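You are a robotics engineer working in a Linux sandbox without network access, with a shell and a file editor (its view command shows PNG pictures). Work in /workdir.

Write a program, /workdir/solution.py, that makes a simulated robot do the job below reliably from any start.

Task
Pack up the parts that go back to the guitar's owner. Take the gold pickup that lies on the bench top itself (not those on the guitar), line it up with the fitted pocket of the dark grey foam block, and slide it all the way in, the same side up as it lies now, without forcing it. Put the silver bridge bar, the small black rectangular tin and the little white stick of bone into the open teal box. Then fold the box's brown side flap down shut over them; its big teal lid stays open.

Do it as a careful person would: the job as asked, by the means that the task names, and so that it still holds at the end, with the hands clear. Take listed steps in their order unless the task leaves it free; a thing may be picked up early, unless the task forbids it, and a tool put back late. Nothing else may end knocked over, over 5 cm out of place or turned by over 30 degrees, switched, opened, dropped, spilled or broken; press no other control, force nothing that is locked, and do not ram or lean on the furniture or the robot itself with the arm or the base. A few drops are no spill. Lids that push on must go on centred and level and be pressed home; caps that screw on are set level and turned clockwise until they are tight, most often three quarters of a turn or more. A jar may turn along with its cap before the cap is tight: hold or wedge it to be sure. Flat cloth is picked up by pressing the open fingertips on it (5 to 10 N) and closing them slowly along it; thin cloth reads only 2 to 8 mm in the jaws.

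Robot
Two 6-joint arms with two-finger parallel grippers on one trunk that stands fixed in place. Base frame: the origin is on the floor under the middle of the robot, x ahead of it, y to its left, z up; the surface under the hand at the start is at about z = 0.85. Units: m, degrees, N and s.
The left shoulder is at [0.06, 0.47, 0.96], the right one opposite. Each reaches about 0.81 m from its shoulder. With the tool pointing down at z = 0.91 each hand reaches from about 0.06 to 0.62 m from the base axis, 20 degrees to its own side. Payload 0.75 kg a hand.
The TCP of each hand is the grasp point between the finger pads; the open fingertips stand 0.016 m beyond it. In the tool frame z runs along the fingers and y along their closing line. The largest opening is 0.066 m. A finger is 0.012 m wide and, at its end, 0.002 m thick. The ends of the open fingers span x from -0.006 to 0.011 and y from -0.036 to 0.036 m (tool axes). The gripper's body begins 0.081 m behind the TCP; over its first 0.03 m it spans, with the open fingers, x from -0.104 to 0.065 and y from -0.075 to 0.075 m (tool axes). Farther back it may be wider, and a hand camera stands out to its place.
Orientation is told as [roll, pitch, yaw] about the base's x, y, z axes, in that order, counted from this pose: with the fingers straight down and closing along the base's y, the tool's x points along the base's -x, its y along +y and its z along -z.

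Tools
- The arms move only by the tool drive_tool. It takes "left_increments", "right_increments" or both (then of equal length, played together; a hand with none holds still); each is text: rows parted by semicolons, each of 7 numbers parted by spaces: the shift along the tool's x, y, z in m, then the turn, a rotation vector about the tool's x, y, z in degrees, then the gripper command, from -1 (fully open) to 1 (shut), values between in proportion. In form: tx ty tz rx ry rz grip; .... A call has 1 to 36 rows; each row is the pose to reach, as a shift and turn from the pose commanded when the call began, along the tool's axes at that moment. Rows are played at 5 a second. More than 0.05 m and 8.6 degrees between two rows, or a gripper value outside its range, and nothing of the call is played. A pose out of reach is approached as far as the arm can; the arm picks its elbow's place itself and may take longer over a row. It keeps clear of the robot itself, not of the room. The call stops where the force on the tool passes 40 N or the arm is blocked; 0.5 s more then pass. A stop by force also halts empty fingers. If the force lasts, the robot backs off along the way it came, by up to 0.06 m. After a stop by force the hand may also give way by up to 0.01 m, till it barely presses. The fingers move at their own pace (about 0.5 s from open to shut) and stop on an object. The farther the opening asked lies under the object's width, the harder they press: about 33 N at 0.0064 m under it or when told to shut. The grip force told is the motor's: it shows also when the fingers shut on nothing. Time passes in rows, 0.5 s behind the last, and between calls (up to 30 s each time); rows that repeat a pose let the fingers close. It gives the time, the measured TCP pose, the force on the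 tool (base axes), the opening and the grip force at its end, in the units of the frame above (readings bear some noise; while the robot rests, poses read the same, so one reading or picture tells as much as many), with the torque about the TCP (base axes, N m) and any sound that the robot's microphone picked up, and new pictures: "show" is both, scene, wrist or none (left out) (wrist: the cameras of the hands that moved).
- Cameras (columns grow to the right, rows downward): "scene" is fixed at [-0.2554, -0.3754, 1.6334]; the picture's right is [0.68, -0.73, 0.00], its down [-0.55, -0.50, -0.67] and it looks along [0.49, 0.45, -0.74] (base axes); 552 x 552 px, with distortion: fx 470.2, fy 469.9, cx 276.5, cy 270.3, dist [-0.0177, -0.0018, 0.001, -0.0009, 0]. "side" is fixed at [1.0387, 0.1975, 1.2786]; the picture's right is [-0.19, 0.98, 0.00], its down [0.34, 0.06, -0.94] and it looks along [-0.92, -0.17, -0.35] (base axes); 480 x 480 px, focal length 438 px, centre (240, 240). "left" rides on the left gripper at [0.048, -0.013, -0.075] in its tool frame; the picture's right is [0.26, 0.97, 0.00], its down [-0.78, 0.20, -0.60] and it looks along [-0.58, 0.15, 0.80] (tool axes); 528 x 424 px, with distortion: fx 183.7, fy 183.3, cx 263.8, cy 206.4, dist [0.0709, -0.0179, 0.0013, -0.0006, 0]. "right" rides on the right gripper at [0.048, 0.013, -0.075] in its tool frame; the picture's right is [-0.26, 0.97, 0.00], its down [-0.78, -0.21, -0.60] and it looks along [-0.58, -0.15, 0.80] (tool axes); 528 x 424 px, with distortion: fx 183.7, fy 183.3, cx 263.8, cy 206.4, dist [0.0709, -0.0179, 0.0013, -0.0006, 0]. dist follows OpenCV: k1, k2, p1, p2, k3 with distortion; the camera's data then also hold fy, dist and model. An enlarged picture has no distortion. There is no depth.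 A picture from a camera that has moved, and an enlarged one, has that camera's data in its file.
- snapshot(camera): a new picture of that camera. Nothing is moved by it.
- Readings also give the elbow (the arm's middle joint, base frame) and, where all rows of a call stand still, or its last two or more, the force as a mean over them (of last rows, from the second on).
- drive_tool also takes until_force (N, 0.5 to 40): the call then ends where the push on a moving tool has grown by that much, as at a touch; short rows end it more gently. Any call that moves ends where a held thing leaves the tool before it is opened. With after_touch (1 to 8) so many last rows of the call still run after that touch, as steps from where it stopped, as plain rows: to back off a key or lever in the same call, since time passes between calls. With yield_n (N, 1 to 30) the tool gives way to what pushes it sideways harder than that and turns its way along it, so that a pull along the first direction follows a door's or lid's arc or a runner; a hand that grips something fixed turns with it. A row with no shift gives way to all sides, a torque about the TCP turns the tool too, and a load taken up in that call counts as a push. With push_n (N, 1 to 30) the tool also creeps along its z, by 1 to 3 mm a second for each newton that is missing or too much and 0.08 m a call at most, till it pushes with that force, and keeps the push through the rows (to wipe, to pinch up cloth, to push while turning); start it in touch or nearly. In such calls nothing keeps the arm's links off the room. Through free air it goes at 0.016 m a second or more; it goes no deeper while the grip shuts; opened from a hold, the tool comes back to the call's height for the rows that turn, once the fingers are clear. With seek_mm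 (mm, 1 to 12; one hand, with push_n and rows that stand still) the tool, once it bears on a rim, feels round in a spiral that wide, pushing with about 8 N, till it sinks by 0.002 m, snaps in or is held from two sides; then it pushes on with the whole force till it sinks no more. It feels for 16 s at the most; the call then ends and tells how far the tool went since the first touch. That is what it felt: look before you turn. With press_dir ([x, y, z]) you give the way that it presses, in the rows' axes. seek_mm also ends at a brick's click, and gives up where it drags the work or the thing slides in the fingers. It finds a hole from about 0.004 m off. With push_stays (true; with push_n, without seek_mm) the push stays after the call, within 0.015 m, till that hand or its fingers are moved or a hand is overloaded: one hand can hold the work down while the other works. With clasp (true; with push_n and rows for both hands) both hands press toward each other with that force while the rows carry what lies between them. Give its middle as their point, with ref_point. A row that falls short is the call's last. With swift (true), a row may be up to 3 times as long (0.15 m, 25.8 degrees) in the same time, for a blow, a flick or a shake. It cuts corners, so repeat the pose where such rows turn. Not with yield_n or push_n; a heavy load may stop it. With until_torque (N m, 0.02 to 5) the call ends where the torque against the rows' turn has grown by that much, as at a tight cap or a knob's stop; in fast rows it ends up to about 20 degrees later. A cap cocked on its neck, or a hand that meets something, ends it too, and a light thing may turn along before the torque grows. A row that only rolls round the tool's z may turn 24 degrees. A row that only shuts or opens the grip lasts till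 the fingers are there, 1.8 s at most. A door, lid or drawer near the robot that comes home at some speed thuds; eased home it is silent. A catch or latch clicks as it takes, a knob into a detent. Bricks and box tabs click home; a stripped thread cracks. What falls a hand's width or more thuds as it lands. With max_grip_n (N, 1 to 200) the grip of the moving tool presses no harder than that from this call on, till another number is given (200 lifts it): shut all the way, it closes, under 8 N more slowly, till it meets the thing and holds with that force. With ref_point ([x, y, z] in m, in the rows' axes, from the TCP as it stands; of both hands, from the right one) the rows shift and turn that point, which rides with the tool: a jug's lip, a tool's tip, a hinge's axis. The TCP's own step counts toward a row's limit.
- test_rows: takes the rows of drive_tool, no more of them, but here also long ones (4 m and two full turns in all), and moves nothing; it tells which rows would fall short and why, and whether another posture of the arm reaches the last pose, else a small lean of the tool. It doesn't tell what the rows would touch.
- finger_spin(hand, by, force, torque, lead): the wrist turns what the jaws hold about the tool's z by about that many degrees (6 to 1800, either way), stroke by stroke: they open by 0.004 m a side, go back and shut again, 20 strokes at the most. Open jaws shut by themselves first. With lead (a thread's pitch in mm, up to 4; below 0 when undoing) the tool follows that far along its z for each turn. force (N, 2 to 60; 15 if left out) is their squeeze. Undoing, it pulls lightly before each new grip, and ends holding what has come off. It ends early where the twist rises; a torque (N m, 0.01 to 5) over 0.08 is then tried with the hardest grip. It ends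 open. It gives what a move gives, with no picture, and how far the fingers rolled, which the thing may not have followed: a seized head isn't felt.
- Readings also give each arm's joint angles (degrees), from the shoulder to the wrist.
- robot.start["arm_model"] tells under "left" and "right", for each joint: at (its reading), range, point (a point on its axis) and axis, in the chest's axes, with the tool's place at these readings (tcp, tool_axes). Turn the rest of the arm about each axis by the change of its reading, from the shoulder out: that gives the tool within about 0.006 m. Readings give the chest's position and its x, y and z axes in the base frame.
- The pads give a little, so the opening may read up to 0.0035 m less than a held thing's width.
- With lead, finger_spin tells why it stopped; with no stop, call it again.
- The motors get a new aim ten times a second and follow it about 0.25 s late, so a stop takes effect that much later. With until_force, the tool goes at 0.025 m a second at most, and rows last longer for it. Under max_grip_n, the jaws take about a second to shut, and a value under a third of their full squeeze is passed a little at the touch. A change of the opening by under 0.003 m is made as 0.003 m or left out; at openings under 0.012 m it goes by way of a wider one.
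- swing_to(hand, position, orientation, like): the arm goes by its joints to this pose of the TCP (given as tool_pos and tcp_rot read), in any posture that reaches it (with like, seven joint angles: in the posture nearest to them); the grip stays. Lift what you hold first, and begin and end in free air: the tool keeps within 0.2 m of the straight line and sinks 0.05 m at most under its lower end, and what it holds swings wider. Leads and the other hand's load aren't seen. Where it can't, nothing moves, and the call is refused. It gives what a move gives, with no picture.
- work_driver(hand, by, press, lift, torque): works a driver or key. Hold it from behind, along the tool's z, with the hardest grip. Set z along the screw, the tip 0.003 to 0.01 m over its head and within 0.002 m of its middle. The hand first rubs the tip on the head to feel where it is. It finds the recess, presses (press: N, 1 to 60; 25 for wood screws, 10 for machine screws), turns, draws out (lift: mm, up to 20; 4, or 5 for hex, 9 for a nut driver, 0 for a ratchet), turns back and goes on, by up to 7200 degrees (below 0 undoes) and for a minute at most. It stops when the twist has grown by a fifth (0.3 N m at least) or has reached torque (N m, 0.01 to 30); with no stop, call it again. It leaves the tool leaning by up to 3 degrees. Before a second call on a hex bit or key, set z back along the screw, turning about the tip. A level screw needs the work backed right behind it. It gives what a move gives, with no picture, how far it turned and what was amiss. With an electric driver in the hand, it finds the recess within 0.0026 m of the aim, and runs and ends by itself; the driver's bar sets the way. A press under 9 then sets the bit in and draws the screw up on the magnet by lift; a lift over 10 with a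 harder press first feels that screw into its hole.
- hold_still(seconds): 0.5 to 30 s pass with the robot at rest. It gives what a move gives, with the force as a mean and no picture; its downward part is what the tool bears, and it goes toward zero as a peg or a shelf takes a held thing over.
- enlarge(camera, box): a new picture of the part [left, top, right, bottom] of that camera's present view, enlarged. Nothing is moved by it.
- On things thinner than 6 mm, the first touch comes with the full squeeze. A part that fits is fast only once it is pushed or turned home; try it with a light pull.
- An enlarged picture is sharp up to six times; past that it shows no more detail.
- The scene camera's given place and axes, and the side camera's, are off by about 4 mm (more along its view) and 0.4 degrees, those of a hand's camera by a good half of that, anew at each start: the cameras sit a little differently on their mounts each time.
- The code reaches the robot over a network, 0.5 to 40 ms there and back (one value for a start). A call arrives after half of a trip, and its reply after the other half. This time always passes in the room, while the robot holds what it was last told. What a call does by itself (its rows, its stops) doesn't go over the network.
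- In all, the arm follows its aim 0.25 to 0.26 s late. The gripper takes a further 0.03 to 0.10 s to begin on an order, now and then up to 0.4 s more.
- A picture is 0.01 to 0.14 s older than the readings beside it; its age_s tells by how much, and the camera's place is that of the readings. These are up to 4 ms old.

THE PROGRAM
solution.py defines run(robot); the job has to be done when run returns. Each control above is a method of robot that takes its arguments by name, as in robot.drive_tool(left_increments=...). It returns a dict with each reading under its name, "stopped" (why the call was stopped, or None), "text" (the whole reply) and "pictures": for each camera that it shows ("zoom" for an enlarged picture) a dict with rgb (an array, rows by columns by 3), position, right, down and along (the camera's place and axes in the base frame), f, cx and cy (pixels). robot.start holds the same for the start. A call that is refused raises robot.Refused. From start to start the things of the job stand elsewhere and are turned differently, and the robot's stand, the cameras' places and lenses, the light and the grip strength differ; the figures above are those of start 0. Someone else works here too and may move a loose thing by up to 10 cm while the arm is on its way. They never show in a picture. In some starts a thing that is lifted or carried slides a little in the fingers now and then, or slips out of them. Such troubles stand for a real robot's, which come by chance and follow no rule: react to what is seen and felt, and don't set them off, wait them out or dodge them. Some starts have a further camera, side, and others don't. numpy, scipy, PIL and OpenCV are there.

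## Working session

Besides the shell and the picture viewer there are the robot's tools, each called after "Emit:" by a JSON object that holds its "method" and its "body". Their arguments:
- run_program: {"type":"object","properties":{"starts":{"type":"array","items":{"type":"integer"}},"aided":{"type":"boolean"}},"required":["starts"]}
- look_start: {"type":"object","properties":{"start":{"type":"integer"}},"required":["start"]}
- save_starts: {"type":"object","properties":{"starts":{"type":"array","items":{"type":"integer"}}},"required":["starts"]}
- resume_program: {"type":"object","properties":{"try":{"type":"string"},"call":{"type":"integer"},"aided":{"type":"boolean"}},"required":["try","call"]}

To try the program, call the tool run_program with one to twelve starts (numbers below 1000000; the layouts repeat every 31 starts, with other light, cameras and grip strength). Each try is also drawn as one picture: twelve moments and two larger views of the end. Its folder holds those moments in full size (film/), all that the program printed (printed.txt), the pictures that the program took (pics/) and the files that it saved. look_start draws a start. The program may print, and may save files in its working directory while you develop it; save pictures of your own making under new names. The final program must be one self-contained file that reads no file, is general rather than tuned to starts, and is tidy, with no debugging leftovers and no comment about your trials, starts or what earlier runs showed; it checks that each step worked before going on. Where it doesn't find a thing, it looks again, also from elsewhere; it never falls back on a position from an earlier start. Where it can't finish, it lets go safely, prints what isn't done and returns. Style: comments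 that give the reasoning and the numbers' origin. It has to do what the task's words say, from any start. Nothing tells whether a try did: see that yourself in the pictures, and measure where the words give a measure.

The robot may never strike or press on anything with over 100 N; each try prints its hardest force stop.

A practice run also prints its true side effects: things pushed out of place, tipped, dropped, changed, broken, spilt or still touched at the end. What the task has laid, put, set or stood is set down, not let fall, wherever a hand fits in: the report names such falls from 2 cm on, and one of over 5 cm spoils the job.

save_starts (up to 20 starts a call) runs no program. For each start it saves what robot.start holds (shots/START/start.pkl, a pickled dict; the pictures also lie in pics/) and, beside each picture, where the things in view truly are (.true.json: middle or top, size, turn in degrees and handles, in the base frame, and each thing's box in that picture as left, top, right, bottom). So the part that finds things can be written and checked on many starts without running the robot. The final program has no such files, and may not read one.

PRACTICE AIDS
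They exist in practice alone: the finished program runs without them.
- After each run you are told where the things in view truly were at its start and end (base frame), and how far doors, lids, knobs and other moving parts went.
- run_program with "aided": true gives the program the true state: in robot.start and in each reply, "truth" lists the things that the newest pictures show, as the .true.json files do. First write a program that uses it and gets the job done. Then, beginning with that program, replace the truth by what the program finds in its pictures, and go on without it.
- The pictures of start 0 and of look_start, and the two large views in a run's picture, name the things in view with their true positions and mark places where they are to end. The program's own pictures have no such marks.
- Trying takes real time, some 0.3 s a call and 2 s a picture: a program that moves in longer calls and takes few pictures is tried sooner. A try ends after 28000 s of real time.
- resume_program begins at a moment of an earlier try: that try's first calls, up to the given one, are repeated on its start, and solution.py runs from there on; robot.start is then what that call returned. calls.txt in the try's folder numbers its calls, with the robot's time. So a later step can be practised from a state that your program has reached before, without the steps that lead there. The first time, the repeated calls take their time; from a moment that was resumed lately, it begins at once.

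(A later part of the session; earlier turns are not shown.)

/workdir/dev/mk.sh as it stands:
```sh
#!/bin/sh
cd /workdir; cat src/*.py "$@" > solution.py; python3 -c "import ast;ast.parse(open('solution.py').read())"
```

Emit:
{"method": "run_program", "body": {"starts": [146], "aided": true}}

```text
start 146: the program ran to its end; ended at 508 s after 291 calls; force stops 1, the hardest at 44 N; side effects: none; picture: runs/045_start146/film.png
truly, at the start (base frame, m): new neck pickup middle [0.348, 0.414, 0.865], turned -114.0 degrees; foam tray pocket top [0.337, 0.206, 0.854], turned -30.0 degrees; nickel guitar bridge middle [0.277, -0.128, 0.857], turned -102.0 degrees; pickup box top [0.406, 0.039, 0.853], turned -93.0 degrees; pick tin middle [0.473, -0.268, 0.854], turned 13.0 degrees; bone nut blank middle [0.362, -0.261, 0.854], turned -154.0 degrees; box flap middle [0.41, 0.122, 0.932], turned to 126.0 degrees (shut 0.0, open 170.0); foam tray middle [0.338, 0.21, 0.862], turned -30.0 degrees; pickup box middle [0.406, 0.039, 0.878], turned -93.0 degrees; box lid middle [0.508, 0.034, 0.974], turned to 118.2 degrees (shut 0.0, open 175.0); pick tin lid middle [0.473, -0.269, 0.86], turned to -0.0 degrees (shut 0.0, open 120.0); gold control knob middle [0.552, -0.015, 0.857], turned -90.0 degrees; guitar pick middle [0.546, -0.2, 0.851], turned -80.0 degrees; guitar pick middle [0.546, -0.271, 0.851], turned 40.0 degrees; gold control knob middle [0.548, 0.222, 0.857], turned -90.0 degrees; gold control knob middle [0.57, 0.26, 0.857], turned -90.0 degrees
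truly, at the end (base frame, m): new neck pickup middle [0.333, 0.215, 0.869], turned -30.0 degrees; foam tray pocket top [0.334, 0.214, 0.854], turned -29.0 degrees; nickel guitar bridge middle [0.404, 0.058, 0.86], turned -3.0 degrees; pickup box top [0.406, 0.037, 0.853], turned -93.0 degrees; pick tin middle [0.434, 0.014, 0.857], turned 87.0 degrees; bone nut blank middle [0.393, 0.017, 0.857], turned -91.0 degrees; box flap middle [0.407, 0.071, 0.907], turned to -0.0 degrees (shut 0.0, open 170.0); foam tray middle [0.335, 0.218, 0.862], turned -29.0 degrees; felt oil dauber middle [0.56, 0.48, 0.877], turned -55.0 degrees; felt polishing block middle [0.575, 0.565, 0.864], turned -114.0 degrees; soldering block middle [0.572, -0.435, 0.859], turned -90.0 degrees; brass wool tip cleaner middle [0.6, -0.62, 0.863], turned -90.0 degrees; oil pad tin middle [0.58, 0.66, 0.856], turned -90.0 degrees; gold control knob middle [0.585, 0.33, 0.857], turned -90.0 degrees; guitar pick middle [0.546, -0.271, 0.851], turned 40.0 degrees
truly, parts that move: box flap turns from 0 (shut) to 170 (open) degrees: 126 at the start, -0 to 126.1 on the way, -0 at the end; box lid turns from 0 (shut) to 175 (open) degrees: 118.2 at the start, 118.2 to 118.4 on the way, 118.4 at the end; pick tin lid turns from 0 (shut) to 120 (open) degrees: -0 at the start, -0 to 0.7 on the way, -0 at the end; neck tone pot shaft turns from 0 (shut) to 300 (open) degrees: 95 at the start, 95 to 95 on the way, 95 at the end; meter key slides from 0 (shut) to 2 (open) mm: -0 at the start, -0 to -0 on the way, -0 at the end; vibrato arm turns from 0 (shut) to 130 (open) degrees: 0 at the start, 0 to 0 on the way, 0 at the end
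```

```bash
cd /workdir && grep -vE "calib|touch miss|truth moved" runs/045_start146/printed.txt | cut -c1-110 | sed -n 28,125p
```

```text
  [21] load 0.94 hold [-0.7  0.2 -7.7] [  -0.6   -0.2 -179.7] in foam [-93.1 186.4  38.2] [-0.4 -0.3 96.5] ([0
  [22] t82 l spot foam block 0.98 d[-2.7 -0.4  1.3] err [-7.8 -1.6  1.3] yaw 1.4
  [23] load 0.84 hold [-0.5  0.2 -7.5] [  -0.9   -0.3 -179.7] in foam [ 5.2  0.6 55.4] [ 13.    7.3 178.5] ([0
  [24] t84 l spot foam block 0.98 d[0.4 0.1 0.2] err [-7.4 -1.5  1.5] yaw 1.4
  [25] load 0.80 hold [-0.4  0.2 -7.7] [  -0.8   -0.1 -179.8] in foam [ 2.4 -3.6 39.6] [ 13.9   7.5 180. ] ([0
  contact move miss [0.  0.5 0.2] F [-8.6, 9.6, -1.8]
  [26] t94 l spot foam block 0.92 d[-0.2 -0.4 -0.3] err [-7.3 -1.2  1.2] yaw 0.6
  [27] seated True 0.98 h 2.8 ([0.854, 0.884], 0)
== prepare ['bridge'] t 94.0 cpu 24
  [28] t106 r spot box 0.96 d[24.1  3.9 -0.1] err [18.1  1.4 -0.1] yaw -0.6
  [29] t110 r spot box 0.92 d[-0.8  0.9 -2.7] err [-7.3  7.7 -2.7] yaw -1.8
  [30] t116 r spot box 0.88 d[-1.9  3.3  1.5] err [-10.   12.1   1.5] yaw -0.8
  [31] t119 r spot box 0.88 d[-0.5  0.4  0.3] err [-11.8   6.8   0.3] yaw 0.2
  [32] t124 r spot bridge 0.77 d[-4.5  3.8 -0.5] err [ 263.5 -298.2   -0.5] yaw 10.6
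  [33] t128 r spot bridge NONE
  [34] t128 r spot bridge NONE
  [35] t133 r spot bridge 0.74 d[4.5 6.6 0.5] err [ 267.9 -290.8    0.5] yaw 12.4
  [36] t137 r spot bridge NONE
  [37] t137 r spot bridge NONE
  [38] t142 r spot bridge 0.69 d[-0.4 -0.4  0.5] err [ 267.5 -290.9    0.5] yaw 12.5
  [39] t145 r spot bridge 0.66 d[-0.7 -2.3 -0.3] err [ 267.1 -293.    -0.3] yaw 11.9
== prepare ['tin'] t 144.9 cpu 33
  [40] t148 r spot tin 1.00 d[-9.1 16.1  1. ] err [-7.7  7.3  1. ] yaw 0.6
  [41] t152 r spot tin 1.00 d[-1.   1.6  1. ] err [-8.7  9.3  1. ] yaw 1.1
  [42] t158 r spot tin 0.74 d[ 0.2 -1.1  0.8] err [-7.   8.   0.8] yaw 0.7
== prepare ['bone'] t 157.7 cpu 35
  [43] t162 r spot bone 0.98 d[-1.6 22.5  0.4] err [-5.1  8.6  0.4] yaw 0.6
  [44] t166 r spot bone 0.80 d[-1.1 -0.3  0.3] err [-6.3  8.6  0.3] yaw 0.6
  [45] t171 r spot bone 0.96 d[-0.3 -0.5  1.3] err [-5.8  8.5  1.3] yaw 0.3
== pack ['bridge'] t 171.1 cpu 36
  [46] t175 r spot bridge 0.67 d[2.8 1.4 0.9] err [ 271.  -290.8    0.9] yaw 12.7
  [47] t180 r spot bridge NONE
Trouble: the bridge is not where it was.
  [48] t182 r spot bridge 0.64 d[ 0.8 -0.7  0.1] err [ 271.8 -291.4    0.1] yaw 11.7
  [49] t186 r spot bridge 0.62 d[-4.2 -9.   0.4] err [ 267.6 -300.4    0.4] yaw 12.4
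  [50] t188 r spot bridge NONE
Trouble: the bridge is not where it was.
  [51] t192 r spot bridge 0.58 d[ 0.3  0.1 -0.8] err [ 268.  -300.3   -0.8] yaw 12.3
  [52] t196 r spot bridge 0.57 d[-0.6  0.9 -0.2] err [ 267.3 -299.4   -0.2] yaw 12.1
  [53] sweep right bridge err [ 268.2 -293.4    0. ] yaw 12.3
  [54] t203 r spot bridge 0.75 d[3.2 2.7 0.4] err [ 271.4 -290.7    0.4] yaw 12.6
  [55] sweep scene bridge NONE
  [56] sweep side bridge err [ -20.  -247.1    0. ] yaw 17.7
  [57] t211 r spot bridge NONE
  [58] sweep right bridge err [ 268.8 -305.     0. ] yaw 12.4
  [59] t218 r spot bridge 0.64 d[2.4 2.  1.1] err [ 271.1 -303.     1.1] yaw 12.6
  [60] sweep right bridge err [ 270.5 -293.9    0. ] yaw 12.5
  [61] t225 r spot bridge 0.76 d[0.8 3.3 0.4] err [ 271.3 -290.6    0.4] yaw 12.6
  [62] t230 r spot bridge 0.58 d[-3.4  1.   1.3] err [ 267.8 -289.5    1.3] yaw 12.0
  [63] t233 r spot bridge NONE
Trouble: the bridge is not where it was.
  [64] t236 r spot bridge NONE
  [65] t241 r spot bridge NONE
  [66] sweep right bridge err [ 268.1 -304.9    0. ] yaw 12.8
  [67] t248 r spot bridge NONE
  [68] sweep scene bridge NONE
  [69] sweep side bridge err [ -20.5 -243.2    0. ] yaw 17.7
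  [70] t257 r spot bridge NONE
  [71] sweep right bridge err [ 270.3 -293.8    0. ] yaw 12.2
  [72] t265 r spot bridge 0.62 d[0.9 2.2 0.3] err [ 271.2 -291.6    0.3] yaw 12.6
  [73] t270 r spot bridge 0.63 d[ 0.8 -1.   0.3] err [ 272.  -292.6    0.3] yaw 11.9
  [74] t273 r spot bridge 0.71 d[ 0.3 -0.2  0.1] err [ 272.3 -292.8    0.1] yaw 11.7
   STOPPED stopped in row 5 (right hand): the force on the tool passed its limit at 44 N (the readings are fro
Trouble: the right arm was stopped (stopped in row 5 (right hand): the force on the tool passed its limit at 4
  [75] t286 r spot bridge NONE
  [76] t291 r spot bridge 0.75 d[0.8 2.3 0.6] err [ 273.1 -290.6    0.6] yaw 12.6
  [77] sweep right bridge err [ 273.  -303.8    0. ] yaw 12.6
  [78] t297 r spot bridge 0.66 d[-0.   0.4  1.1] err [ 272.9 -303.4    1.1] yaw 12.6
  [79] sweep scene bridge NONE
  [80] sweep side bridge err [ -19.9 -248.5    0. ] yaw 17.7
  [81] t306 r spot bridge NONE
  [82] sweep right bridge err [ 270.  -304.2    0. ] yaw 12.6
  [83] t313 r spot bridge 0.58 d[-1.1  3.7  0.6] err [ 268.9 -300.5    0.6] yaw 12.6
  [84] sweep right bridge err [ 269.4 -289.5    0. ] yaw 12.7
  [85] t320 r spot bridge NONE
  [86] sweep right bridge NONE
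  [87] sweep right bridge NONE
  [88] sweep right bridge NONE
  [89] sweep right bridge err [-9.3  8.1  0. ] yaw 1.0
  [90] t340 r spot bridge 0.93 d[1.6 0.2 1. ] err [-7.7  8.3  1. ] yaw 1.1
  [91] t343 r spot bridge 0.90 d[-0.1  0.   2.7] err [-7.8  8.3  2.7] yaw 1.1
  [92] t345 r spot bridge 0.87 d[0.4 1.2 2.3] err [-7.4  9.5  2.3] yaw 1.1
  grip 10.8
  [93] t362 r spot box 0.78 d[1.3 4.3 0. ] err [-10.5  11.1   0. ] yaw 1.2
  [94] t372 r spot bridge 0.95 d[-1.3 -3.5  2. ] err [-11.2   9.4   5. ] yaw 1.2
== pack ['tin'] t 371.6 cpu 86
  [95] t380 r spot tin 1.00 d[ 2.6  0.7 -1.1] err [-3.7  9.8 -1.1] yaw 1.1
  [96] t383 r spot tin 1.00 d[-0.5 -0.2 -0.5] err [-4.2  9.6 -0.5] yaw 1.1
  [97] t385 r spot tin 0.99 d[1.1 0.9 0.2] err [-3.  10.4  0.2] yaw 1.0
  grip 30.2
  [98] t400 r spot box 0.72 d[-0.9 -2.3  0.8] err [-10.4   9.8   0.8] yaw 0.5
  [99] t410 r spot tin 0.93 d[ 2.8  0.2 -4.6] err [-8.2 12.2 -1.6] yaw 0.4
  grip 0.0
== pack ['bone'] t 425.7 cpu 89
  [100] t429 r spot bone 0.98 d[-0.4  0.2  0.5] err [-5.1  9.1  0.5] yaw 0.6
  [101] t432 r spot bone 0.99 d[0.2 0.3 0.8] err [-4.9  9.4  0.8] yaw 0.6
  [102] t434 r spot bone 0.97 d[0.8 0.4 1.4] err [-4.1  9.9  1.4] yaw 0.6
  grip 4.0
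```

```bash
cd /workdir && dev/mk.sh && awk 'length>118{print FILENAME": "FNR": "length}' solution.py; python3 -m pyflakes solution.py 2>&1 | head; cp solution.py tmp/solution_final2.py; diff tmp/solution_final1.py solution.py
```

```text
python3.13: No module named pyflakes
316a317
>         self.foreign = np.zeros(self.image.shape[:2], bool)  # where the thing looked for cannot be
501c502,505
<         self.support = self.found.sum() / max(len(points), least * len(shape.points))
---
>         # Hidden edges count neither for nor against a fit, but the middle of its top must not look foreign.
>         ridge = shape.points * (0.9, 0.3, 0) + (0, 0, shape.points[:, 2].max())
>         fitting = 1 - look_up(view.foreign, view.pixels(carry(self.pose, ridge))).mean()
>         self.support = fitting * self.found.sum() / max(len(points), least * len(shape.points))
548,549c552,554
<         scores[np.ix_(np.linalg.norm(cells - cells[cell], axis=1) < 4 * grain,
<                       np.cos(yaws - yaws[k]) > 0.9)] = -1
---
>         distance = np.linalg.norm(cells - cells[cell], axis=1)
>         scores[np.ix_(distance < 4 * grain, np.cos(yaws - yaws[k]) > 0.9)] = -1
>         scores[distance < 15 * grain] *= 0.93  # so that one patch of clutter does not take up all the tries
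602a608
>         self.misses = 0  # grasps in a row that have failed
658c664
< def pickup_shape():
---
> def pickup_shape(paint=GOLD):
661,663c667,669
<     faces = [(top, GOLD), *walls(rectangle(69.8, 36.5, 0.5, corner=1.5), top, GOLD),
<              *((rectangle(8.9, 12.2, 28.8, x), GOLD) for x in (-38, 38))]
<     return Shape(faces, [(cable, GOLD), *walls(rectangle(68, 24, 17.4, corner=8), cable, GOLD)])
---
>     faces = [(top, paint), *walls(rectangle(69.8, 36.5, 0.5, corner=1.5), top, paint),
>              *((rectangle(8.9, 12.2, 28.8, x), paint) for x in (-38, 38))]
>     return Shape(faces, [(cable, paint), *walls(rectangle(68, 24, 17.4, corner=8), cable, paint)])
789a796,797
>         for balls in (BODY, finger_balls(self.width)):
>             view.hide(np.vstack([centre + 0.015 * CORNERS for centre in carry(tool, balls[:, :3])]))
1189a1198
>             view.foreign |= decoy & (hand is not None)  # from afar, a true fit may stray onto them
1202c1211
<             for pose, score in likely_poses(view, shape, cells, yaws, thing.grain, 5)]
---
>             for pose, score in likely_poses(view, shape, cells, yaws, thing.grain, 8)]
1300,1301c1309,1315
<     fit = Sighting(view, pickup.shape, seat, [0.7 * MM, 0.7 * MM, 6 * MM, 3 * DEG, 3 * DEG, DEG], 6 * MM)
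<     return fit.support > ENOUGH and height_in_pocket(fit.pose, foam) < (POCKET_FLOOR + 4) * MM
---
>     # Under a colour cast the pocket's rim can pass for a change to gold. Then brightness
>     # still tells the pickup from the black gap round it, but needs more evidence.
>     for paint, needed in ((GOLD, ENOUGH), (LIGHT, SURE)):
>         fit = Sighting(view, pickup_shape(paint), seat, [0.7 * MM, 0.7 * MM, 6 * MM, 3 * DEG, 3 * DEG, DEG], 6 * MM)
>         if fit.support > needed and height_in_pocket(fit.pose, foam) < (POCKET_FLOOR + 4) * MM:
>             return True
>     return False
1469c1483,1485
<         hand, last = self.hand, thing.pose
---
>         hand, last, needed = self.hand, thing.pose, ENOUGH
>         if thing.small and thing.misses >= 2:  # that may have been a look-alike: search once for a sure sighting
>             needed, thing.misses = SURE, 0
1471c1487
<         if fit:
---
>         if fit and fit.support >= needed:
1477c1493
<                 if fit:
---
>                 if fit and fit.support >= needed:
1480c1496
<         thing.pose = None if thing.small else last
---
>         thing.pose = None if thing.small and needed == ENOUGH else last
1529a1546
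>         thing.misses += 1
1551c1568
<         thing.pose, thing.fallen = None, False
---
>         thing.pose, thing.fallen, thing.misses = None, False, 0
```

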